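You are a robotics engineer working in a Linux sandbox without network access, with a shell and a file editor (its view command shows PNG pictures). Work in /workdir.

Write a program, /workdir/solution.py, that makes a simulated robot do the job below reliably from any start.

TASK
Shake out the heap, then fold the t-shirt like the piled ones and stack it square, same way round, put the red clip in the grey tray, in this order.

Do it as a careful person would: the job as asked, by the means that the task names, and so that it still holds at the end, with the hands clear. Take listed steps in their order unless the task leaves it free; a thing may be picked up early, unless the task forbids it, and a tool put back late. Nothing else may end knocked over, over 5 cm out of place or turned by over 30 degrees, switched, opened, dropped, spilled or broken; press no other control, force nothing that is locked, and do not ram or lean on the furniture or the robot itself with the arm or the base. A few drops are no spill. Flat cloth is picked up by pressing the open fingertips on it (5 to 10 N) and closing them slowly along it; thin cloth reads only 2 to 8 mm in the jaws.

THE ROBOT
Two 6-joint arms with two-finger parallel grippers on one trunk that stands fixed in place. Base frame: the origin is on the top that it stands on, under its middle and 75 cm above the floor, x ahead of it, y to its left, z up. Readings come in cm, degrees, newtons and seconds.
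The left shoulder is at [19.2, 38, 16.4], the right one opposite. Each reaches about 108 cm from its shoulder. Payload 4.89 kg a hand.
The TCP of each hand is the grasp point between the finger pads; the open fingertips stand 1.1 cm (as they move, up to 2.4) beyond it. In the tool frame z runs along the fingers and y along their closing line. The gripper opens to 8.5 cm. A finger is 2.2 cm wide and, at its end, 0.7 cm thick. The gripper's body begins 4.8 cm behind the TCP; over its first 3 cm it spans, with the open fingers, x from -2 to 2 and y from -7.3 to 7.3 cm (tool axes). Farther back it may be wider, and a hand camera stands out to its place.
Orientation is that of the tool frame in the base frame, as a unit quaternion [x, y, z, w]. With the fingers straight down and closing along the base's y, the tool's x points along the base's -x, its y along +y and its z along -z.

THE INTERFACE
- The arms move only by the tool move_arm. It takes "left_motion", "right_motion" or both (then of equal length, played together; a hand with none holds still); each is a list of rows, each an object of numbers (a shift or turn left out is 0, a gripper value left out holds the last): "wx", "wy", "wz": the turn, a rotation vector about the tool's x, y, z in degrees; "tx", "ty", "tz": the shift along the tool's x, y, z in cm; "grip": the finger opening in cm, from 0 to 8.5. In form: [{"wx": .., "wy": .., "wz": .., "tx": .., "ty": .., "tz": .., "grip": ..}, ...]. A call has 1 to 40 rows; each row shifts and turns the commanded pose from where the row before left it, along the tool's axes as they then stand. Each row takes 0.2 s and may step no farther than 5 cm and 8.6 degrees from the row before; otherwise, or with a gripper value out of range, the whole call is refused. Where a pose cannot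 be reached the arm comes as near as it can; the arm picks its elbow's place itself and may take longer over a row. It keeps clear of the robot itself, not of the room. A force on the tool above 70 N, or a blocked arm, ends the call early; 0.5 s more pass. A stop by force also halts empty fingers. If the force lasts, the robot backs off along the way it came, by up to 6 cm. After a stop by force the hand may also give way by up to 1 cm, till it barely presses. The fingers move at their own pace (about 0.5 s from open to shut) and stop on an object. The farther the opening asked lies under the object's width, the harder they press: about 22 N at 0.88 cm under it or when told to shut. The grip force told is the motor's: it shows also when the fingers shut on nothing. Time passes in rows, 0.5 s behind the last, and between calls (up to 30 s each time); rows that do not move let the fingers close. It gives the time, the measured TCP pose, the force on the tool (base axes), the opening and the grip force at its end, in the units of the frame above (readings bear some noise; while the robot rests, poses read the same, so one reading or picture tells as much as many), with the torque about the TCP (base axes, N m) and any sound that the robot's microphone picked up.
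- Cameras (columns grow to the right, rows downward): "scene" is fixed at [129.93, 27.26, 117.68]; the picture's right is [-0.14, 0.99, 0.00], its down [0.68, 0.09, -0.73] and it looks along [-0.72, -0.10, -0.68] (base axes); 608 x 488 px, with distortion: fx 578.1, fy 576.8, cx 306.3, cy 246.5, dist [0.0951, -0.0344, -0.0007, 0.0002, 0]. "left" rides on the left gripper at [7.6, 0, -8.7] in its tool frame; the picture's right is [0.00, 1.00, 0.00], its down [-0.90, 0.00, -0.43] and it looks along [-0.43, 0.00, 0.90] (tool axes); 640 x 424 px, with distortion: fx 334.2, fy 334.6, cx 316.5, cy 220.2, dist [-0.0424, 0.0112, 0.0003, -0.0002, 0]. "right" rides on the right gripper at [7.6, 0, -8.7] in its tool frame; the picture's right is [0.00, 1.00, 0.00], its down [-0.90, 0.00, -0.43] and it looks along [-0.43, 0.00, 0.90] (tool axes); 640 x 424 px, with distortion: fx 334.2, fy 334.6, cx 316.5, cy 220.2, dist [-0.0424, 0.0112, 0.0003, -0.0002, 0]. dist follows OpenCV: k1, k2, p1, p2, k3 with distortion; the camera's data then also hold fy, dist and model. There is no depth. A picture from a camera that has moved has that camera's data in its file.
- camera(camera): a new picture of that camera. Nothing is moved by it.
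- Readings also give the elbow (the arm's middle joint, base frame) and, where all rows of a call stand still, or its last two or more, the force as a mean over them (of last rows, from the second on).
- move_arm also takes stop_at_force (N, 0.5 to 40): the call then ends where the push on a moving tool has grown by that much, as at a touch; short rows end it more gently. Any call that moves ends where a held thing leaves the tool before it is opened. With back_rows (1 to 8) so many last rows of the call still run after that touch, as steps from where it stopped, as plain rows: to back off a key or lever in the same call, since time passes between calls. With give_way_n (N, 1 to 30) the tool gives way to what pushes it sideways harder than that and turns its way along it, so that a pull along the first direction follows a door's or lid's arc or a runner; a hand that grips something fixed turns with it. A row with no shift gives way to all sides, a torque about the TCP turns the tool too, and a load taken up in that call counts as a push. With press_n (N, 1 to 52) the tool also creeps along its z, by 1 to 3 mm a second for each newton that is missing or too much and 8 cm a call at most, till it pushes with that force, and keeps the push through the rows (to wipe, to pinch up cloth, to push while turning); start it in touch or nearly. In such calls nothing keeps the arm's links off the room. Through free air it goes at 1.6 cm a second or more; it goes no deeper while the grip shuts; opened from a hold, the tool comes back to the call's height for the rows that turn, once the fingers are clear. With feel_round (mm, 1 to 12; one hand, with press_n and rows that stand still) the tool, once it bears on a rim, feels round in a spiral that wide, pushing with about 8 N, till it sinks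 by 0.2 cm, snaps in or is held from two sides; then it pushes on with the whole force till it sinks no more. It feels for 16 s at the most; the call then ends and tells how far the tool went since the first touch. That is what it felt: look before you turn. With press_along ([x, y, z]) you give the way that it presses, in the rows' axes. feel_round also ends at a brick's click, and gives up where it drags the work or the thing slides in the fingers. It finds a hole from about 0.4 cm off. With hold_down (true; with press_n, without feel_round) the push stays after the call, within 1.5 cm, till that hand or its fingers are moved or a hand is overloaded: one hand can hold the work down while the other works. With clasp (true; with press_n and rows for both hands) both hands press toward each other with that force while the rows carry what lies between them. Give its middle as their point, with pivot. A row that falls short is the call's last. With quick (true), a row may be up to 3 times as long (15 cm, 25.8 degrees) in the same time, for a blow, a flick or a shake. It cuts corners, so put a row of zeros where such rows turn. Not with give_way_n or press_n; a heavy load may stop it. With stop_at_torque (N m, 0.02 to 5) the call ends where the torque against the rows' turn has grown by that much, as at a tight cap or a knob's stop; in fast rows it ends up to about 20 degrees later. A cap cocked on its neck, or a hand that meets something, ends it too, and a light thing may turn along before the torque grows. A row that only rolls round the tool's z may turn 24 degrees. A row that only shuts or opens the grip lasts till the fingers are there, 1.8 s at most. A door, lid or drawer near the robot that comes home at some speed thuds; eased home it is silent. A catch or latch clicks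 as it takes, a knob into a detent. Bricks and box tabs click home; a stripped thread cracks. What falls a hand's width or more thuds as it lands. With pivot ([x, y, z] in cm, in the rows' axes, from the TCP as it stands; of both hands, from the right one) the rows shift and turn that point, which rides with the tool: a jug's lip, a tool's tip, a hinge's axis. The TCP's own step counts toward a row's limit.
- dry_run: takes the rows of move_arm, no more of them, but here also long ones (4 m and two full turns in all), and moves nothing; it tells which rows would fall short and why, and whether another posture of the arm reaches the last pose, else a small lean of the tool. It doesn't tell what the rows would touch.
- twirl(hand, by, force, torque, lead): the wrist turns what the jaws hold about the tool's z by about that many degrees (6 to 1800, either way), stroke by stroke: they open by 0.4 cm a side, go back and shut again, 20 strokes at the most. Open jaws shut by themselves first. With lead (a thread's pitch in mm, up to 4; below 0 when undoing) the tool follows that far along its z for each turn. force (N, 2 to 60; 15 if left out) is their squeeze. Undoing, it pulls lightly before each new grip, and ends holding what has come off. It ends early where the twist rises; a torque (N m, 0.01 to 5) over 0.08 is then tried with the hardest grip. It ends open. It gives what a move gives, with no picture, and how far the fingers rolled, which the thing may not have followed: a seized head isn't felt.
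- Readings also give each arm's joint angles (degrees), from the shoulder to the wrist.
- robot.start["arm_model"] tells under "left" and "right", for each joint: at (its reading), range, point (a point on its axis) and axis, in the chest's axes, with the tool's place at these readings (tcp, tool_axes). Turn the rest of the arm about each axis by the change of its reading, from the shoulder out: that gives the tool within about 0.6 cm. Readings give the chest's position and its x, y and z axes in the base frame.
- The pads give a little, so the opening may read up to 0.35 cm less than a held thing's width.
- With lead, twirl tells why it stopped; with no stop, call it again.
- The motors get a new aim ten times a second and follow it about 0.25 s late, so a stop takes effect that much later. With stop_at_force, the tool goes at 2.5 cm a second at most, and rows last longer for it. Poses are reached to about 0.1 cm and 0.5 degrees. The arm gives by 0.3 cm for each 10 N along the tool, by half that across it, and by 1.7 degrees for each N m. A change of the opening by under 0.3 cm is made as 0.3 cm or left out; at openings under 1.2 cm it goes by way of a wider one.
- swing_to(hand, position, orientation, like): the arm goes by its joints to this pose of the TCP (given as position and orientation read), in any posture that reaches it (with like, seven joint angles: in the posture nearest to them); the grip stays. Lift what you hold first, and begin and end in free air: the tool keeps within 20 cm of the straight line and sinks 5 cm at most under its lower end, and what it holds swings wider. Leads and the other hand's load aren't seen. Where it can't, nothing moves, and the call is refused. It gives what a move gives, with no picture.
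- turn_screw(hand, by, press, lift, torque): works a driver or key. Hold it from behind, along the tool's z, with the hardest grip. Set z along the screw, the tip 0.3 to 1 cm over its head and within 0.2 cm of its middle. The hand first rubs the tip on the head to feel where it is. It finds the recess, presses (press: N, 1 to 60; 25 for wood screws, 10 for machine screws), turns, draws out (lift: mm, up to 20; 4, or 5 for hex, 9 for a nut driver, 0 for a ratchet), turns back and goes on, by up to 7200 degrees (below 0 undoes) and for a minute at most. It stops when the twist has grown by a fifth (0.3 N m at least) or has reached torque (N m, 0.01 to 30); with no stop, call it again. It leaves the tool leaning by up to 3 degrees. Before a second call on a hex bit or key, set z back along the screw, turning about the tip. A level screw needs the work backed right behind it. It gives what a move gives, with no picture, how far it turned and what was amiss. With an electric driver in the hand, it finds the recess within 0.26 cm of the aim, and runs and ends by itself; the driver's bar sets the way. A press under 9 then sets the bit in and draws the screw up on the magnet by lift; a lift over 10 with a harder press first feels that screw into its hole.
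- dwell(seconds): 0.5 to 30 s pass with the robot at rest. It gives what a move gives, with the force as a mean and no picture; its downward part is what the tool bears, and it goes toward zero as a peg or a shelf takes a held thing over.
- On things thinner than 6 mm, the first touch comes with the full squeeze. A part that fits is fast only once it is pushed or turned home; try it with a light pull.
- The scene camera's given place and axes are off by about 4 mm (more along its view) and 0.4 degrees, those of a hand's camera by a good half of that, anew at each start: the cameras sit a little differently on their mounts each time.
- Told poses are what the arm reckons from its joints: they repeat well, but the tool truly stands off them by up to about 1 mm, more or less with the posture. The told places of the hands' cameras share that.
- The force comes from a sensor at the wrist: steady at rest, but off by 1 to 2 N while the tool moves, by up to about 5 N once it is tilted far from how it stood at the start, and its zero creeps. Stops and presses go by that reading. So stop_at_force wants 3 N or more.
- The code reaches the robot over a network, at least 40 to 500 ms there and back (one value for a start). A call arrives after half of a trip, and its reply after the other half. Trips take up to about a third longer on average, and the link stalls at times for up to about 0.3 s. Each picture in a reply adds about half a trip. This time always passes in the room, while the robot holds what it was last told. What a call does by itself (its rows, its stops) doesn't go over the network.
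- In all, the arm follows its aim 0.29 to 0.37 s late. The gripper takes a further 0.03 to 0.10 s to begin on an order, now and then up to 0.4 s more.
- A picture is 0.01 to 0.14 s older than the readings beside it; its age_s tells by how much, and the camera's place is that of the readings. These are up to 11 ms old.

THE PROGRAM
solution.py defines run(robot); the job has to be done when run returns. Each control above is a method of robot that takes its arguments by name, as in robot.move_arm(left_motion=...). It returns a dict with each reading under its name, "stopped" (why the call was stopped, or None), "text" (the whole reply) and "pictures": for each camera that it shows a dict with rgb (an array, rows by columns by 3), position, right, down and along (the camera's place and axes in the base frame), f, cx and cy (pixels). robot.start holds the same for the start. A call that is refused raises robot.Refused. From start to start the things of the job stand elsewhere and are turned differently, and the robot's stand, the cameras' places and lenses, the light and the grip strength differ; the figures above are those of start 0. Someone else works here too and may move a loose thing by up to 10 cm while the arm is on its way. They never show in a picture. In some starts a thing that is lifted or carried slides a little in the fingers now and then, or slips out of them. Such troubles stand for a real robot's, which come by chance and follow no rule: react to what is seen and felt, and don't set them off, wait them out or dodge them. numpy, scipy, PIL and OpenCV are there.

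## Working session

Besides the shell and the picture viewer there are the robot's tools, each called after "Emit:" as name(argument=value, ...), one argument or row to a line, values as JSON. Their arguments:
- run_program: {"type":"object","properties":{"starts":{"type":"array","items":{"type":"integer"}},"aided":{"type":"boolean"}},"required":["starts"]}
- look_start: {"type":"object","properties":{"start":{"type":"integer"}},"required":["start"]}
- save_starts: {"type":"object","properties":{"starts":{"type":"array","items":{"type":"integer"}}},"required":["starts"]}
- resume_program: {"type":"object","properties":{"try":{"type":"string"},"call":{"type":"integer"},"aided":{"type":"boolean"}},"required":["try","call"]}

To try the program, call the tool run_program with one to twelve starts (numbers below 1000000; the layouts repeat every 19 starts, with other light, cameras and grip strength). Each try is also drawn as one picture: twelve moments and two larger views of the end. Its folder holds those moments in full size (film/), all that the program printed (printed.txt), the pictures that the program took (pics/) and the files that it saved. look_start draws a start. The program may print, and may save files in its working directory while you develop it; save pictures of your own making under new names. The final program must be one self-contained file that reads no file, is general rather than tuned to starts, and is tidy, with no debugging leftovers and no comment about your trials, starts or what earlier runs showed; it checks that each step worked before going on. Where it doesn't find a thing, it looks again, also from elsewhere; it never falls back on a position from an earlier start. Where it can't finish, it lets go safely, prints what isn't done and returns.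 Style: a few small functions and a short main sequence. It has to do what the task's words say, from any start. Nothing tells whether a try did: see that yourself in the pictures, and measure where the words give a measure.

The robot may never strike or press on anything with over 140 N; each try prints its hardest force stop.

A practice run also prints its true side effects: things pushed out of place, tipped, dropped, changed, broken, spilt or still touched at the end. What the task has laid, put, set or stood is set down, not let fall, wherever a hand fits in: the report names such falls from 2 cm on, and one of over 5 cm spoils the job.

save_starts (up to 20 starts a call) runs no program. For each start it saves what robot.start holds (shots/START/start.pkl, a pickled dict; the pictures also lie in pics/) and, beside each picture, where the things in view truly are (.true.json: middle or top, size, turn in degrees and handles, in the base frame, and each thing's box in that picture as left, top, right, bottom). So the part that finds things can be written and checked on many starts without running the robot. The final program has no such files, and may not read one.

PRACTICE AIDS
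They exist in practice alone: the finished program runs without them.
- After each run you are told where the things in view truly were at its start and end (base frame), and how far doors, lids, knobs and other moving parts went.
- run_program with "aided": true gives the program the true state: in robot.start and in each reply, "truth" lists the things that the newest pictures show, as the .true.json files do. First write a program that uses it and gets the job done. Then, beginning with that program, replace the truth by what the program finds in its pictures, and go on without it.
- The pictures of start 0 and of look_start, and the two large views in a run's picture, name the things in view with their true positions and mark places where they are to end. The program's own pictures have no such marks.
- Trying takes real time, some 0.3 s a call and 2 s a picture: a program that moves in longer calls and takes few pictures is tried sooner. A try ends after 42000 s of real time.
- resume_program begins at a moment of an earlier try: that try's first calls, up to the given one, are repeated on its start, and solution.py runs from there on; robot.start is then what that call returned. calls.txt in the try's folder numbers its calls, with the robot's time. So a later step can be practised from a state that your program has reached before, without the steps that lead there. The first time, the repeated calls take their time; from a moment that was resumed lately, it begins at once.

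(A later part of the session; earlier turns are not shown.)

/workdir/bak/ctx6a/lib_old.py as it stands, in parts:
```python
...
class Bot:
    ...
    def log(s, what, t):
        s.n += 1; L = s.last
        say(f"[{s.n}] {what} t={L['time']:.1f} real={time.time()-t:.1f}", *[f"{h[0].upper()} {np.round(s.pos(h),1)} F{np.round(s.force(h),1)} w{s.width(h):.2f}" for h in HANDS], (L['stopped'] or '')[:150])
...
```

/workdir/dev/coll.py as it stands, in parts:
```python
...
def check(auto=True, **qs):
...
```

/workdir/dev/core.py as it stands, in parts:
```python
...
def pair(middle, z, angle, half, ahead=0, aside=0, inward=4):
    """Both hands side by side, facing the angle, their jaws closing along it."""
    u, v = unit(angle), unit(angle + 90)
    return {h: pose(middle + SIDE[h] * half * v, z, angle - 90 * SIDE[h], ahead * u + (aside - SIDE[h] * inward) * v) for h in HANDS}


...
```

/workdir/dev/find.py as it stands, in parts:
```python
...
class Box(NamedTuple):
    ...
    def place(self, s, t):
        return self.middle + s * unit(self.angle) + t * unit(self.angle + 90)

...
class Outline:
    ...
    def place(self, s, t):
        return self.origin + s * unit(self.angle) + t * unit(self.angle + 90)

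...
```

```bash
cd /workdir; cat > dev/seq.py <<'EOF'
"""seq.py RUN...: one line per run: what the hands held at each lay (true corners), and what came of it"""
import sys, re, json
for run in sys.argv[1:]:
    out = []; T = None
    for l in open(f'/workdir/runs/{run}/log.txt'):
        m = re.match(r'\[(\d+)\] look left (\[\[\[.*)', l)
        if m: n = m[1]; T = json.loads(m[2])[0]
        if l.startswith('hem'):
            far = ''.join(k for k, c in zip('HHSS', T) if c[0] > 39.5); out.append(f"{n}:{far}{int(l.split()[-1]) // 10}")
        if l.startswith('flat'): out.append(f'{n}:flat')
        if l.startswith('face'): out.append(('FRONT' if 'True' in l else 'BACK') + ('' if T is None or ('True' in l) == (T[0][1] > T[1][1]) else '(WRONG)'))
        if l.startswith(('TROUBLE', 'trouble')): out.append('!' + l[8:24].strip() + '!')
        if l.startswith(('strip', 'bundle')): out.append(l.split()[0])
        if l.startswith('beyond'): out.append(l.strip())
        if l.startswith('tip'): out.append('t' + l.split()[-1][:2])
    print(run[9:], *out)
EOF
python3 dev/seq.py $(ls -d runs/038_start* | xargs -n1 basename)
```

```text
57 t25 t44 41:HS77 54:SS79 66:flat BACK strip bundle beyond [0.1 0.  0.3 1.9]
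58 t25 t43 t43 51:HS90 64:HS50 !the hem did not! t28 t39 115:HS71 128:SS81 140:flat BACK strip bundle beyond [ 0.8  0.2 -0.1  1. ]
59 t23 t21 t40 51:HSS46 64:HS96 77:HHS45 !the hem did not! t33 t40 128:HS51 141:HH88 154:HHSS38 !the hem did not! t29 t36 t39 214:HS68 227:HSS50 !the hem did not!
60 t28 t43 41:HS84 54:HS52 !the hem did not! t24 t24 t44 111:HS84 124:HS43 !the hem did not! t27 t26 t43 t42 t42 199:HS69 212:SS103 226:flat BACK strip bundle beyond [1.  0.5 0.8 1.2]
61 t23 t44 41:HS60 54:S84 66:flat BACK strip bundle beyond [-0.1  0.6  0.8  2.4]
63 t28 t44 41:HS87 58:HSS50 !the hem did not! t25 t42 109:HSS49 122:HS110 135:HS94 !the hem did not! t24 t39 181:HS64 194:SS106 206:flat FRONT 219:HS75 232:flat 245:HS72 !the fingers did! !the clip was not!
64 t24 t21 t41 51:HS83 64:HS46 !the hem did not! t26 t43 122:HS62 135:SS107 149:flat FRONT 162:HS74 !an arm fell shor! t34 t31 t41 217:HS97 230:HSS50 !the hem did not!
65 t24 t41 43:HS87 56:HS46 !the hem did not! t26 t41 107:HS71 120:SS105 132:flat BACK strip bundle beyond [0.3 0.1 1.6 1.2]
66 t25 t42 43:HS79 !the cloth slippe! t51 t45 t42 106:HS71 119:SS106 133:flat BACK strip bundle beyond [-0.6  0.6  2.1  0.4]
68 t23 t45 41:HS72 54:SS90 66:flat BACK strip bundle beyond [0.3 0.1 1.7 1.3]
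70 t22 t45 41:SS101 53:flat !the shirt is not! !the shirt was no! !the shirt was no!
71 t23 t43 41:HS71 !the cloth slippe! t52 t44 t40 104:HHSS42 117:HHSS39 !the hem did not! t26 t40 168:HS57 181:HS103 194:HS98 !the hem did not!
```

```bash
cd /workdir && cat > dev/pic.py <<'EOF'
"""pic.py RUN_PREFIX start:call ...: file names of the pictures taken at those calls (log.txt's [n])"""
import sys, glob, re
for a in sys.argv[2:]:
    s, calls = a.split(':'); d = f'runs/{sys.argv[1]}_start{s}'
    looks = [int(m[1]) for l in open(d + '/log.txt') if (m := re.match(r'\[(\d+)\] look', l))]
    fs = sorted(glob.glob(d + '/pics/*.png'))[-len(looks):]
    for c in calls.split(','): print(fs[looks.index(int(c))])
EOF
python3 dev/orth.py 6 8 54 -16 40 0.24 0.4 $(python3 dev/pic.py 038 58:51 60:41,111 63:41 64:51,217 65:43 66:43 71:41 59:51,64,128 59:141,214,227 63:109,122,135 71:104,168,181,194 63:232,245)
```

```text
(no output)
```

View /workdir/view/a.png

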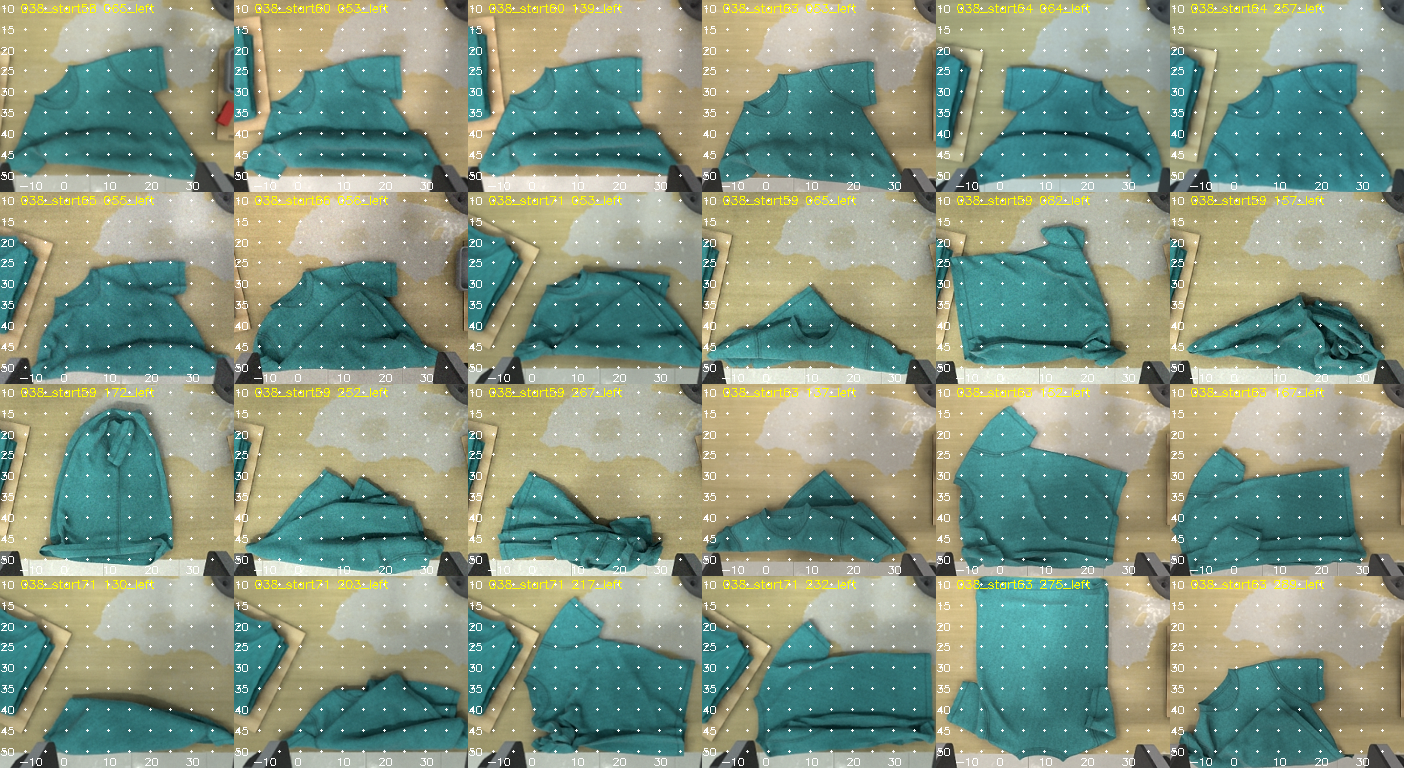

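```bash
cd /workdir && sed -n '/^\[41\]/,/^\[68\]/p' runs/038_start70/log.txt | cut -c1-150; echo; sed -n '/^\[232\]/,/^\[256\]/p' runs/038_start63/log.txt | cut -c1-150; echo; sed -n '/^\[39\]/,/TROUBLE/p' runs/038_start71/log.txt | cut -c1-150; echo;  sed -n '/^\[43\]/,/TROUBLE/p' runs/038_start66/log.txt | cut -c1-150; sed -n '/^\[162\]/,/TROUBLE/p' runs/038_start64/log.txt | cut -c1-250
```

```text
[41] look left [[[24,11,0],[23,40,2],[47,45,0],[48,-3,1]],0.7]
hem [23.6 23.9] 6.1 15.9 [-0.4 -0.4 -0.4 -0.6 -0.2] [-0.1   0.14 -0.16  0.21] 1012
[42] t=80 L22.4,36.5,11.6 F-2 w4.03 R25.1,9.2,11.4 F1 w4.01 
[43] t=81 L22.3,36.5,7.6 F-2 w4.03 R25.2,9.2,7.5 F1 w4.01 
[44] t=82 L22.3,36.5,2.7 F-1 w4.03 R25.2,9.2,2.6 F2 w4.01 
[45] t=85 L24.2,36.7,2.7 F3 w0.29 R27.2,9.4,2.7 F6 w0.36 
[46] t=87 L34.8,30.3,27.7 F0 w0.29 R38.4,1.7,27.4 F-1 w0.36 
[47] t=89 L39.6,30.9,55.6 F-1 w0.29 R43.2,2.3,55.5 F-0 w0.36 
[48] t=92 L39.7,30.8,55.6 F-1 w0.29 R43.2,2.3,55.5 F-1 w0.36 
[49] t=97 L12.7,26.5,4.3 F-1 w0.29 R15.9,-1.1,4.4 F0 w0.36 
[50] t=99 L11.1,26.0,12.1 F-2 w3.00 R14.1,-1.4,12.4 F-0 w2.95 
[51] t=101 L25.0,26.0,18.1 F-2 w3.00 R28.1,-1.4,18.4 F-0 w2.95 
[52] t=105 L41.0,12.9,51.0 F-0 w8.52 R38.0,-22.0,24.5 F0 w2.95 
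[53] look left [[[15,0,0],[12,28,1],[45,35,1],[44,-3,0]],0.87]
flat [11.7 13.7] -4.0 12.8 15.8 [ 2.8  0.8 -0.  -1.  -2.2] reach -19.0 23.8 41.2 1307
[54] t=110 L40.1,33.0,11.5 F0 w4.01 R33.9,-4.3,11.3 F0 w3.96 
[55] t=111 L40.2,33.0,7.5 F1 w4.01 R33.9,-4.4,7.3 F0 w3.96 
[56] t=112 L40.2,33.0,2.6 F1 w4.01 R34.0,-4.4,2.7 F7 w4.01 
[57] t=114 L42.2,32.9,2.6 F4 w0.29 R36.0,-4.5,2.9 F8 w0.65 
[58] t=116 L42.1,32.8,17.5 F-0 w0.29 R35.8,-4.5,17.6 F-1 w0.65 
[59] t=118 L38.7,38.4,50.4 F1 w0.29 R38.7,-1.4,50.3 F2 w0.65 
[60] t=120 L38.6,40.8,50.3 F1 w0.29 R38.8,-3.8,50.2 F2 w0.65 stopped in row 1 (right hand): the force on the tool changed by as much as was asked; the
stretch 19.0 21.2 [-1.8 -2.7  0.8] [0.7 2.4 1.7]
[61] t=121 L38.8,39.7,50.3 F1 w0.29 R38.8,-2.7,50.2 F2 w0.65 
[62] t=124 L38.8,39.7,50.3 F1 w0.29 R38.8,-2.8,50.2 F2 w0.65 
[63] t=129 L47.4,39.2,5.0 F0 w0.29 R47.3,-2.2,5.0 F1 w0.53 
[64] t=130 L47.9,40.6,13.1 F0 w3.05 R47.9,-3.7,13.0 F0 w3.00 
[65] t=134 L41.0,18.4,50.9 F-0 w8.52 R37.9,-22.0,24.5 F0 w3.00 
[66] look left [[[52,8,-70],[44,28,-72],[48,33,-74],[48,-4,-74]],0.3]
TROUBLE the shirt is not where it was laid
[67] t=136 L41.1,18.5,50.9 F-0 w8.52 R37.9,-22.0,24.5 F0 w3.00 
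[68] t=137 L41.1,18.5,51.9 F-0 w5.04 R38.0,-22.0,25.5 F-0 w4.99 

[232] look left [[[9,-6,2],[10,23,2],[44,20,2],[43,-13,1]],0.93]
flat [8.6 9.4] 0.0 15.4 15.8 [-0.4 -0.2 -0.   0.2 -0. ] reach -22.6 17.4 43.4 1368
[233] t=513 L9.1,23.2,11.4 F0 w4.00 R35.4,-10.6,11.3 F0 w4.03 
[234] t=514 L9.1,23.2,7.5 F-0 w4.00 R35.4,-10.7,7.2 F0 w4.03 
[235] t=516 L9.0,23.1,2.7 F4 w4.00 R35.5,-10.7,2.5 F6 w4.03 
[236] t=518 L11.0,23.1,2.8 F4 w0.26 R37.5,-10.7,2.7 F7 w0.32 
[237] t=519 L11.1,23.0,17.5 F0 w0.26 R37.4,-10.7,17.5 F0 w0.29 
[238] t=523 L38.8,31.2,50.2 F-2 w0.26 R38.7,-13.1,50.2 F-0 w0.29 
[239] t=524 L38.8,32.2,50.2 F-1 w0.26 R38.6,-14.0,50.2 F-1 w0.29 
stretch 21 22.0 [ 0.2 -0.5 -0.9] [-0.3  1.9 -0.6]
[240] t=525 L38.8,32.2,50.1 F-0 w0.26 R38.7,-14.0,50.2 F-1 w0.29 
[241] t=528 L38.8,32.2,50.2 F-1 w0.26 R38.7,-14.1,50.1 F-0 w0.29 
[242] t=533 L47.3,31.5,4.8 F-0 w0.26 R47.3,-13.5,4.9 F1 w0.29 
[243] t=536 L47.9,33.0,12.8 F-1 w3.01 R47.9,-15.0,12.9 F0 w3.04 
[244] t=540 L41.2,9.2,50.9 F-1 w8.48 R37.9,-22.0,24.4 F1 w3.04 
[245] look left [[[38,10,1],[52,30,-7],[28,19,0],[45,-12,2]],0.54]
hem [33.2  5.6] 19.9 15.6 [-0.4 -4.6 -4.  -3.  -0.8] [-0.32  1.2  -0.27  0.87] 721
[246] t=545 L46.2,22.6,11.3 F0 w4.03 R46.1,-11.1,11.2 F1 w4.03 
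[247] t=546 L46.2,22.6,7.2 F-0 w4.03 R46.1,-11.2,7.2 F0 w4.03 
[248] t=547 L46.3,22.6,2.6 F7 w4.06 R46.2,-11.2,2.7 F10 w4.06 
[249] t=549 L48.2,22.5,2.8 F8 w0.13 R48.1,-11.1,2.9 F12 w0.38 
[250] t=551 L48.2,22.6,5.5 F-1 w4.00 
[251] t=552 L46.8,22.6,7.2 F-0 w4.00 
[252] t=553 L46.9,22.6,2.3 F-0 w4.00 
[253] t=555 L48.8,22.5,2.4 F7 w0.00 
[254] t=557 L48.9,22.5,5.2 F-1 w4.00 
[255] t=558 L47.6,22.6,7.2 F-1 w4.00 
[256] t=559 L47.5,22.5,2.4 F0 w4.00 

[39] t=75 L47.4,42.2,12.4 F-2 w2.95 R47.5,-5.2,12.6 F-1 w3.04 
[40] t=79 L41.1,18.5,50.9 F-0 w8.51 R38.1,-21.9,24.6 F0 w3.04 
[41] look left [[[31,24,3],[47,43,1],[30,31,0],[47,-4,0]],0.5]
hem [29.3 17.6] 4.4 14.8 [-0.2 -3.  -2.  -1.6 -0.4] [-0.32  0.56  0.08  0.52] 717
[42] t=84 L27.3,20.0,11.3 F-0 w4.03 R42.7,-2.2,11.4 F0 w4.03 
[43] t=85 L27.3,19.9,7.3 F-0 w4.03 R42.7,-2.3,7.4 F0 w4.03 
[44] t=87 L27.4,19.9,2.7 F7 w4.09 R42.8,-2.3,2.6 F3 w4.03 
[45] t=89 L29.3,19.9,2.9 F10 w0.36 R44.8,-2.2,2.8 F6 w0.43 
[46] t=90 L29.4,19.9,17.6 F-1 w0.23 R44.7,-2.3,17.6 F-0 w0.43 
[47] t=92 L38.4,33.2,50.3 F-3 w0.23 R38.2,3.9,50.3 F-1 w0.43 
[48] t=95 L38.4,36.9,50.2 F-3 w0.00 R38.2,0.2,50.2 F-1 w0.43 stopped in row 2 (left hand): the force on the tool changed by as much as was asked; the 
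stretch 13.6 17.3 [-0.4 -0.1 -2.7] [-0.3 -0.8 -1.4]
[49] t=96 L38.4,35.8,50.3 F-2 w0.00 R38.4,1.2,50.3 F-1 w0.43 
[50] t=99 L38.4,35.9,50.2 F-2 w0.00 R38.4,1.1,50.3 F-1 w0.43 
TROUBLE the cloth slipped out

[43] look left [[[32,14,3],[47,34,1],[27,21,0],[48,-12,1]],0.56]
hem [30.   7.8] 19.0 16.3 [-0.4 -3.6 -4.2 -2.8 -0.6] [-0.42  0.9  -0.66  0.84] 799
[44] t=94 L25.1,15.0,11.4 F1 w3.97 R38.2,-8.6,11.5 F-0 w4.03 
[45] t=95 L25.1,15.0,7.4 F1 w3.97 R38.3,-8.6,7.5 F1 w4.03 
[46] t=97 L25.2,15.0,2.5 F2 w3.97 R38.3,-8.6,2.6 F1 w4.03 
[47] t=99 L27.2,15.0,2.6 F4 w0.21 R40.2,-8.6,2.6 F3 w0.36 
[48] t=100 L27.2,15.0,17.5 F0 w0.21 R40.3,-8.7,17.6 F-1 w0.36 
[49] t=103 L38.4,24.6,50.4 F0 w0.21 R38.3,-4.8,50.5 F-0 w0.36 
[50] t=105 L38.4,26.5,50.2 F0 w0.21 R38.2,-6.6,50.4 F0 w0.21 stopped in row 1 (right hand): the force on the tool changed by as much as was asked; the
stretch 13.6 15.5 [-1.6  0.3  0.1] [-0.6 -0.1  0.4]
[51] t=106 L38.4,25.6,50.4 F1 w0.21 R38.5,-5.5,50.3 F0 w0.00 
[52] t=109 L38.4,25.6,50.3 F-0 w0.21 R38.5,-5.6,50.3 F0 w0.00 
TROUBLE the cloth slipped out
[162] look left [[[14,6,0],[44,4,1],[48,23,0],[16,26,1]],0.5]
hem [29.4  5.2] 85.4 15.4 [-0.  -0.2 -0.2 -0.4  0.2] [-0.16  0.04 -0.12  0.02] 740
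[163] t=349 L38.0,25.6,27.9 F-0 w4.00 R37.9,-22.0,24.4 F1 w4.00  left hand n: row 27 (row 27: joint 6 at its end (1 is at the shoulder); short by 0.6 cm and 4.0 degrees)
TROUBLE an arm fell short
```

```bash
cd /workdir && python3 dev/orth.py 4 2 58 -24 44 0.22 0.4 $(python3 dev/pic.py 038 70:41,53 63:232,245)
```

```text
(no output)
```

View /workdir/view/a.png

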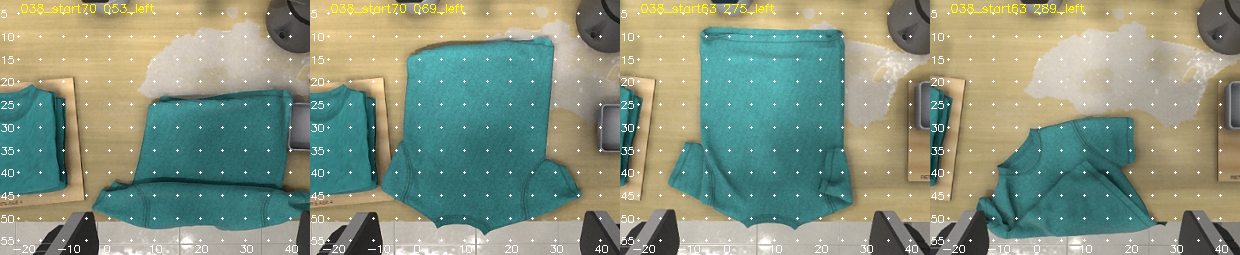

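```bash
cd /workdir && grep -e '^room' -e '^pile again' -e '^pile height' runs/038_start{71,64,59}/log.txt | cut -c15-150; grep -n 'R[0-9.]*,-*[0-9.]*,[0-6]\.' runs/038_start71/log.txt | grep -o '\[[0-9]*\]\|R[-0-9.,]* F[-0-9]*' | paste - - | tr '\n' ';' | cut -c1-1500; ls runs/038_start57/; python3 - <<'EOF'
import glob,json,subprocess,re
fs=[]
for s in (57,58,60,61,65,66,68):
    fs.append([f for f in sorted(glob.glob(f'runs/038_start{s}/pics/*right.png'))][-1])
subprocess.run(['python3','dev/orth.py','4','10','48','-44','-2','0.12','6']+fs)
EOF
```

```text
71/log.txt:room 50.4 [ 27.9 -15.2] [-25.9  21.8  17.8   4.6] (array([11.2, 13. ]), 1) 18.5
71/log.txt:pile again [ 27.9 -15.2] [-26.   21.8  17.8   4.6]
71/log.txt:pile height 4.64 4.64
71/log.txt:pile again [ 27.9 -15.1] [-25.9  21.8  17.7   4.6]
71/log.txt:pile height 4.58 4.64
64/log.txt:room 51.0 [ 30.1 -18.3] [-9.3 21.8 17.7  4.7] (array([11.4, 13. ]), 2) 15.5
64/log.txt:pile again [ 30.2 -18.3] [-9.3 21.8 17.7  4.7]
64/log.txt:pile height 4.59 4.66
64/log.txt:pile again [ 30.1 -18.3] [-9.1 21.8 17.7  4.7]
64/log.txt:pile height 4.64 4.66
59/log.txt:room 50.4 [ 28.7 -23. ] [-11.3  21.7  17.7   4.7] (array([11.,  9.]), 0) 10.5
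59/log.txt:pile again [ 28.7 -23. ] [-11.3  21.8  17.7   4.7]
59/log.txt:pile height 4.62 4.7
59/log.txt:pile again [ 28.7 -23. ] [-11.2  21.8  17.7   4.7]
59/log.txt:pile height 4.63 4.7
[38]	R47.0,-3.6,4.5 F-0;[44]	R42.8,-2.3,2.6 F3;[45]	R44.8,-2.2,2.8 F6;[101]	R46.8,-4.0,4.5 F0;[107]	R38.0,8.1,2.8 F7;[108]	R39.9,8.1,2.9 F6;[114]	R46.9,-0.2,5.0 F0;[165]	R46.9,-4.1,4.5 F-0;[171]	R44.5,-1.0,2.7 F8;[172]	R46.3,-1.1,2.9 F8;[178]	R47.1,2.8,4.9 F0;[184]	R23.1,1.6,2.4 F5;[185]	R25.1,1.7,2.6 F6;[191]	R46.9,-0.4,5.0 F-0;
calls.txt
film
film.png
log.txt
pics
printed.txt
solution.py
```

View /workdir/view/a.png

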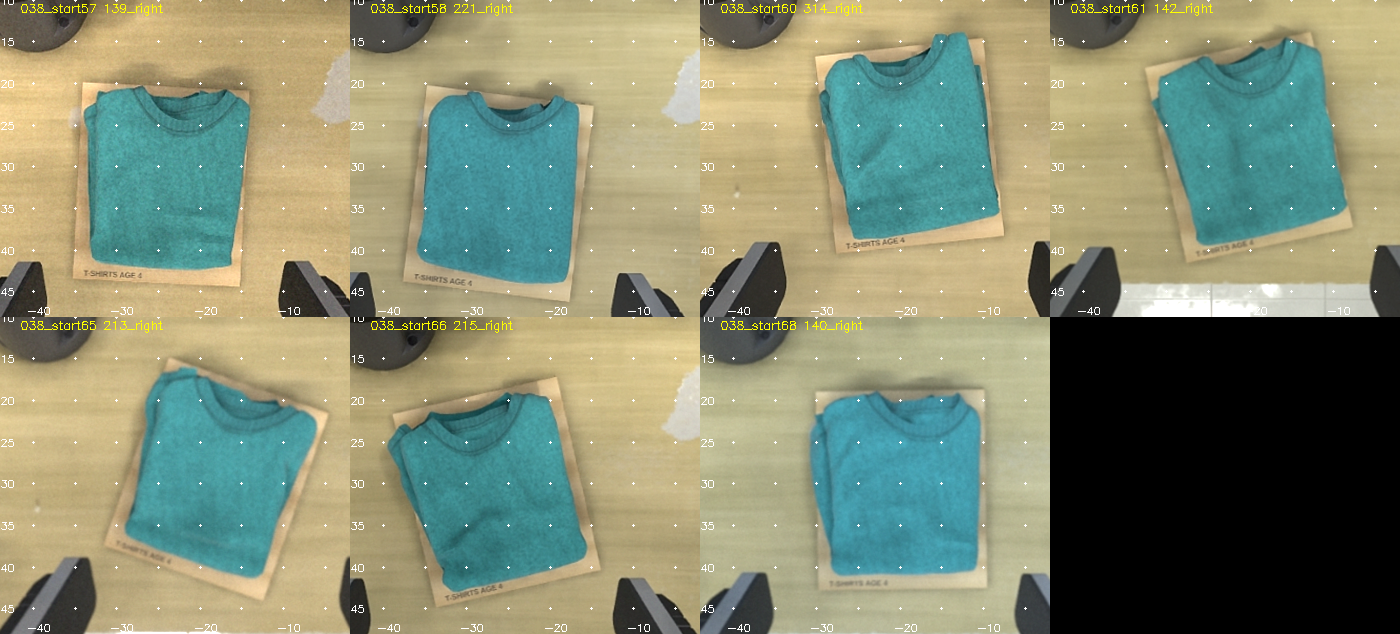

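```bash
cd /workdir && python3 - <<'EOF'
import subprocess,re
cols=[]
for s in (57,60,61,66,68,58):
    L=open(f'runs/038_start{s}/log.txt').read().split('\n'); n=None; c={}
    for l in L:
        m=re.match(r'\[(\d+)\] look',l)
        if m: n=m[1]
        for k in ('flat','strip','bundle'):
            if l.startswith(k): c[k]=n; c[k+'t']=l
    print(s,c['flatt'][:130]); print('  ',c['stript'][:150]); print('  ',c['bundlet'][:50])
    cols.append(subprocess.run(['python3','dev/pic.py','038',f"{s}:{c['flat']},{c['strip']},{c['bundle']}"],capture_output=True,text=True).stdout.split())
subprocess.run(['python3','dev/orth.py','6','6','58','-14','36','0.2','0.8']+[c[i] for i in range(3) for c in cols])
EOF
```

```text
57 flat [11.2  9.1] -0.5 15.4 16.0 [ 0.2 -0.  -0.  -0.  -0. ] reach -20.6 24.2 42.6 1365
   strip [10.6  9.4] -1.6 [8.0, 7.6, 8.2, 7.8, 8.2, 8.2, 8.2, 8.2, 8.2, 8.2, 8.2, 8.2, 8.2, 8.2, 8.2, 8.0, 8.2, 8.2] -8.2 8.2
   bundle [33.   8.6] -0.9 21.8 -8.4 8.4 21.6 [np.flo
60 flat [10.8 12.6] 0.6 15.0 15.2 [-0.2 -0.  -0.  -0.   0.4] reach -21.2 20.2 42.6 1325
   strip [10.8 11.5] 1.7 [8.8, 9.6, 8.8, 8.8, 8.6, 8.4, 8.6, 8.6, 8.6, 8.6, 8.6, 8.6, 8.4, 8.4, 8.4, 8.6, 8.4, 8.4] -9.6 8.8
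   bundle [32.2 12.3] 1.7 21.4 -9.0 9.0 20.6 [np.floa
61 flat [11.  11.1] 0.2 15.4 15.8 [-0.2 -0.  -0.  -0.   0.4] reach -18.8 19.8 37.0 1178
   strip [10.8 11.8] -1.5 [8.0, 8.8, 8.2, 8.6, 8.4, 8.4, 8.6, 8.2, 8.6, 8.4, 8.6, 8.6, 8.6, 8.6, 8.6, 8.6, 8.6, 8.8] -9.2 8.6
   bundle [32.8 11.4] -2.3 21.8 -9.2 8.8 17.2 [np.flo
66 flat [11.2  9.4] 2.8 15.4 15.6 [-0.8 -0.4 -0.  -0.  -0. ] reach -23.6 18.8 42.0 1332
   strip [10.2  9.3] 3.9 [7.6, 8.2, 8.2, 8.2, 8.2, 8.2, 8.2, 8.2, 8.4, 8.4, 8.4, 8.4, 8.4, 8.4, 8.4, 8.6, 8.6, 8.4] -8.6 8.8
   bundle [32.4 10.8] 4.7 21.2 -8.8 8.8 20.6 [np.floa
68 flat [11.4 13.5] 1.3 15.4 16.0 [ 0.4  0.2 -0.  -0.  -0.2] reach -20.0 19.6 42.2 1314
   strip [11.  14.8] -0.9 [7.8, 8.0, 8.0, 8.2, 8.2, 8.2, 8.4, 8.4, 8.4, 8.6, 8.4, 8.6, 8.4, 8.6, 8.4, 8.2, 8.4, 8.0] -8.6 8.6
   bundle [32.5 14.2] -0.9 21.2 -9.0 8.8 21.0 [np.flo
58 flat [10.8  9.4] 2.8 15.0 15.6 [-0.  -0.  -0.   0.2  0.6] reach -24.0 19.2 42.6 1341
   strip [10.6  9.6] 2.0 [8.0, 8.6, 8.2, 8.4, 8.6, 8.4, 8.6, 8.6, 8.6, 8.6, 8.4, 8.6, 8.4, 8.6, 8.4, 8.6, 8.6, 8.4] -8.6 8.6
   bundle [32.2 10.3] 2.0 21.4 -8.8 8.8 20.6 [np.floa
```

View /workdir/view/a.png

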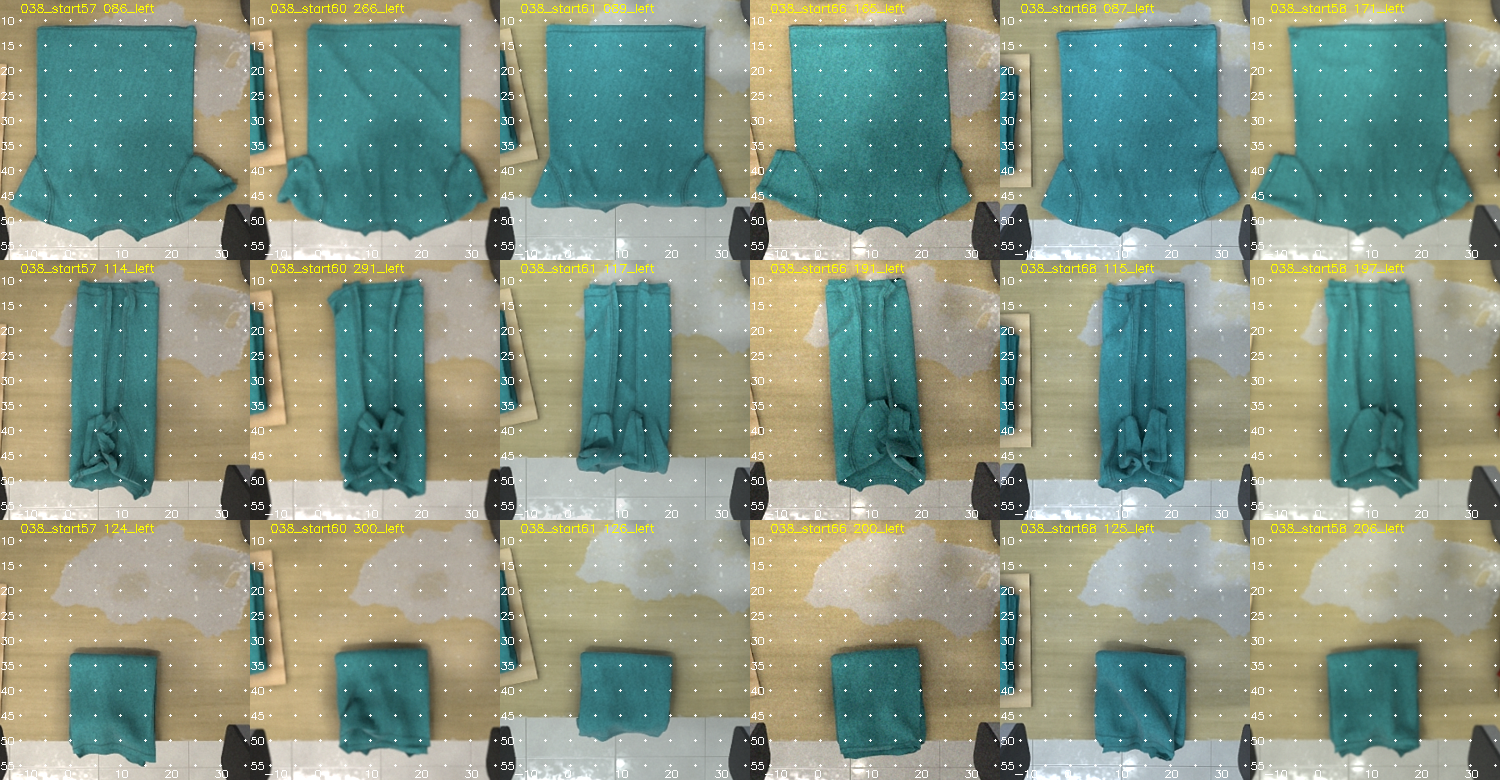

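```bash
cd /workdir && for s in 57 60 61 65 66 68 58; do echo $s $(grep -B1 -e '^strip' -e '^bundle' -e '^beyond' runs/038_start$s/log.txt | grep -o '\[\[\[.*\]\]'); done; sed -n '/^bundle/,/^beyond/p' runs/038_start68/log.txt | cut -c1-120; ls runs/038_start68/film
```

```text
57 [[[12,8,1],[11,12,2],[44,9,3],[47,4,2]] [[[52,7,-1],[54,12,-1],[44,9,3],[47,4,2]] [[[22,-29,5],[21,-19,6],[29,-25,5],[26,-28,6]]
60 [[[12,6,2],[12,17,2],[46,16,3],[45,12,3]] [[[52,7,2],[52,18,0],[46,16,2],[45,12,3]] [[[21,-30,5],[17,-15,6],[23,-16,6],[23,-21,6]]
61 [[[12,8,3],[11,14,2],[46,14,2],[45,3,4]] [[[48,6,-3],[48,13,-6],[46,14,1],[45,4,3]] [[[20,-28,6],[16,-18,6],[23,-17,6],[24,-28,6]]
65 [[[11,8,2],[11,15,2],[46,16,4],[46,10,2]] [[[53,8,0],[53,16,0],[46,16,2],[46,10,2]] [[[17,-24,5],[21,-12,6],[27,-14,6],[24,-20,6]]
66 [[[10,6,2],[12,14,4],[45,19,3],[42,11,2]] [[[53,8,-1],[52,16,0],[46,19,1],[42,12,2]] [[[23,-38,6],[21,-26,6],[24,-22,6],[28,-27,5]]
68 [[[12,12,1],[11,17,2],[46,18,2],[47,11,3]] [[[50,8,2],[54,16,-2],[46,18,1],[48,12,2]] [[[22,-28,6],[21,-17,6],[27,-16,6],[24,-24,6]]
58 [[[12,6,2],[11,12,2],[46,15,2],[44,14,1]] [[[53,8,-1],[52,14,0],[46,15,1],[44,14,1]] [[[22,-31,6],[26,-24,7],[29,-22,7],[29,-23,8]]
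bundle [32.5 14.2] -0.9 21.2 -9.0 8.8 21.0 [np.float64(-0.2), np.float64(-0.0), np.float64(0.4)]
[98] t=212 L38.1,26.0,27.5 F1 w8.51 R37.0,-20.2,36.9 F-0 w8.51 
[99] look right [[[50,8,2],[54,16,-2],[46,18,1],[48,12,2]],0.24]
pile ends 0.059 0.016
[100] t=217 L33.4,20.5,11.9 F0 w5.53 R32.2,7.8,11.8 F2 w5.53 
[101] t=218 L33.4,20.5,7.8 F0 w5.53 R32.3,7.8,7.8 F1 w5.53 
[102] t=219 L33.4,20.5,2.9 F0 w5.53 R32.3,7.8,2.9 F2 w5.53 
[103] t=221 L36.1,20.4,3.0 F12 w0.80 R35.0,7.9,3.0 F11 w0.87 
[104] t=224 L45.7,20.3,33.4 F-0 w0.72 R45.5,7.6,33.3 F-1 w0.80 
[105] t=227 L18.2,-13.2,22.5 F-1 w0.72 R18.8,-25.8,22.6 F-1 w0.80 
[106] t=230 L40.1,-13.1,7.8 F1 w0.72 R40.6,-25.7,7.7 F1 w0.84 
[107] t=232 L43.1,-13.0,15.8 F0 w2.96 R43.6,-25.6,15.8 F-1 w2.96 
[108] t=235 L38.1,26.0,27.5 F0 w2.96 
[109] t=239 L38.1,25.9,27.5 F0 w2.96 R37.0,-20.2,36.9 F-0 w8.51 
[110] look right [[[22,-28,6],[21,-17,6],[27,-16,6],[24,-24,6]],0.29]
beyond [0.3 0.1 1.7 1.3]
00_0s.png
01_22s.png
02_42s.png
03_61s.png
04_78s.png
05_94s.png
06_114s.png
07_137s.png
08_166s.png
09_199s.png
10_235s.png
11_274s.png
```

```bash
cd /workdir/dev && cat > t9.py <<'EOF'
exec(open('sim.py').read())
import re
piles=set()
for f in glob.glob('../runs/03[3-9]_start*/log.txt'):
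    r=[l for l in open(f) if l.startswith('room')]
    if r: v=list(map(float,re.findall(r'-?\d+\.?\d*',r[0]))); piles.add(tuple(round(a) for a in v[1:4]))
for x,y,ang in sorted(piles,key=lambda p:p[1]):
    pile=Box(np.array([x,y*1.]),ang,21.8,17.8,4.6); out=[]
    for ahead,aside in ((-48,-20),(-48,-10),(-48,0),(-35,0),(-55,0)):
        g=min(coll.check(True,**pair(pile.place(-2.3-10.9,0.4),pile.top+up,pile.angle,6.2,ahead,aside)) for up in (26,17))
        out.append(f'{g[0]:.0f}'+('' if g[0]>2.5 else g[1].split()[0]))
    print(x,y,ang,*out)
EOF
python3 t9.py
```

```text
28 -30 5 4 3 2l.fing-r.shoulder 2l.fing-r.shoulder 2l.fing-r.shoulder
31 -30 -6 6 5 4 4 4
29 -29 -4 4 3 2r.fing-shoulder 3 2r.fing-shoulder
33 -28 3 6 6 6 6 6
32 -27 -6 6 6 5 5 5
31 -27 19 6 6 5 4 5
30 -27 14 6 5 4 4 4
31 -25 -2 6 6 5 5 5
29 -23 -11 6 5 3 3 3
28 -23 -11 6 4 2r.fing-shoulder 1l.w3-r.w3 2r.fing-shoulder
26 -21 13 6 6 4 5 4
27 -21 14 6 6 5 5 6
26 -21 14 6 6 4 5 5
30 -20 2 6 6 6 6 6
27 -20 8 6 6 5 5 5
26 -19 7 6 6 4 4 4
30 -18 -10 6 6 6 4 6
29 -18 -18 6 6 6 1l.w3-r.w3 6
28 -18 -18 6 6 6 -0l.w3-r.w3 6
30 -18 -9 6 6 6 5 6
33 -18 7 6 6 6 6 6
32 -18 7 6 6 6 6 6
29 -17 -28 6 6 6 -1l.w3-r.w3 6
28 -15 -26 6 6 5 -0l.w3-r.w3 6
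```

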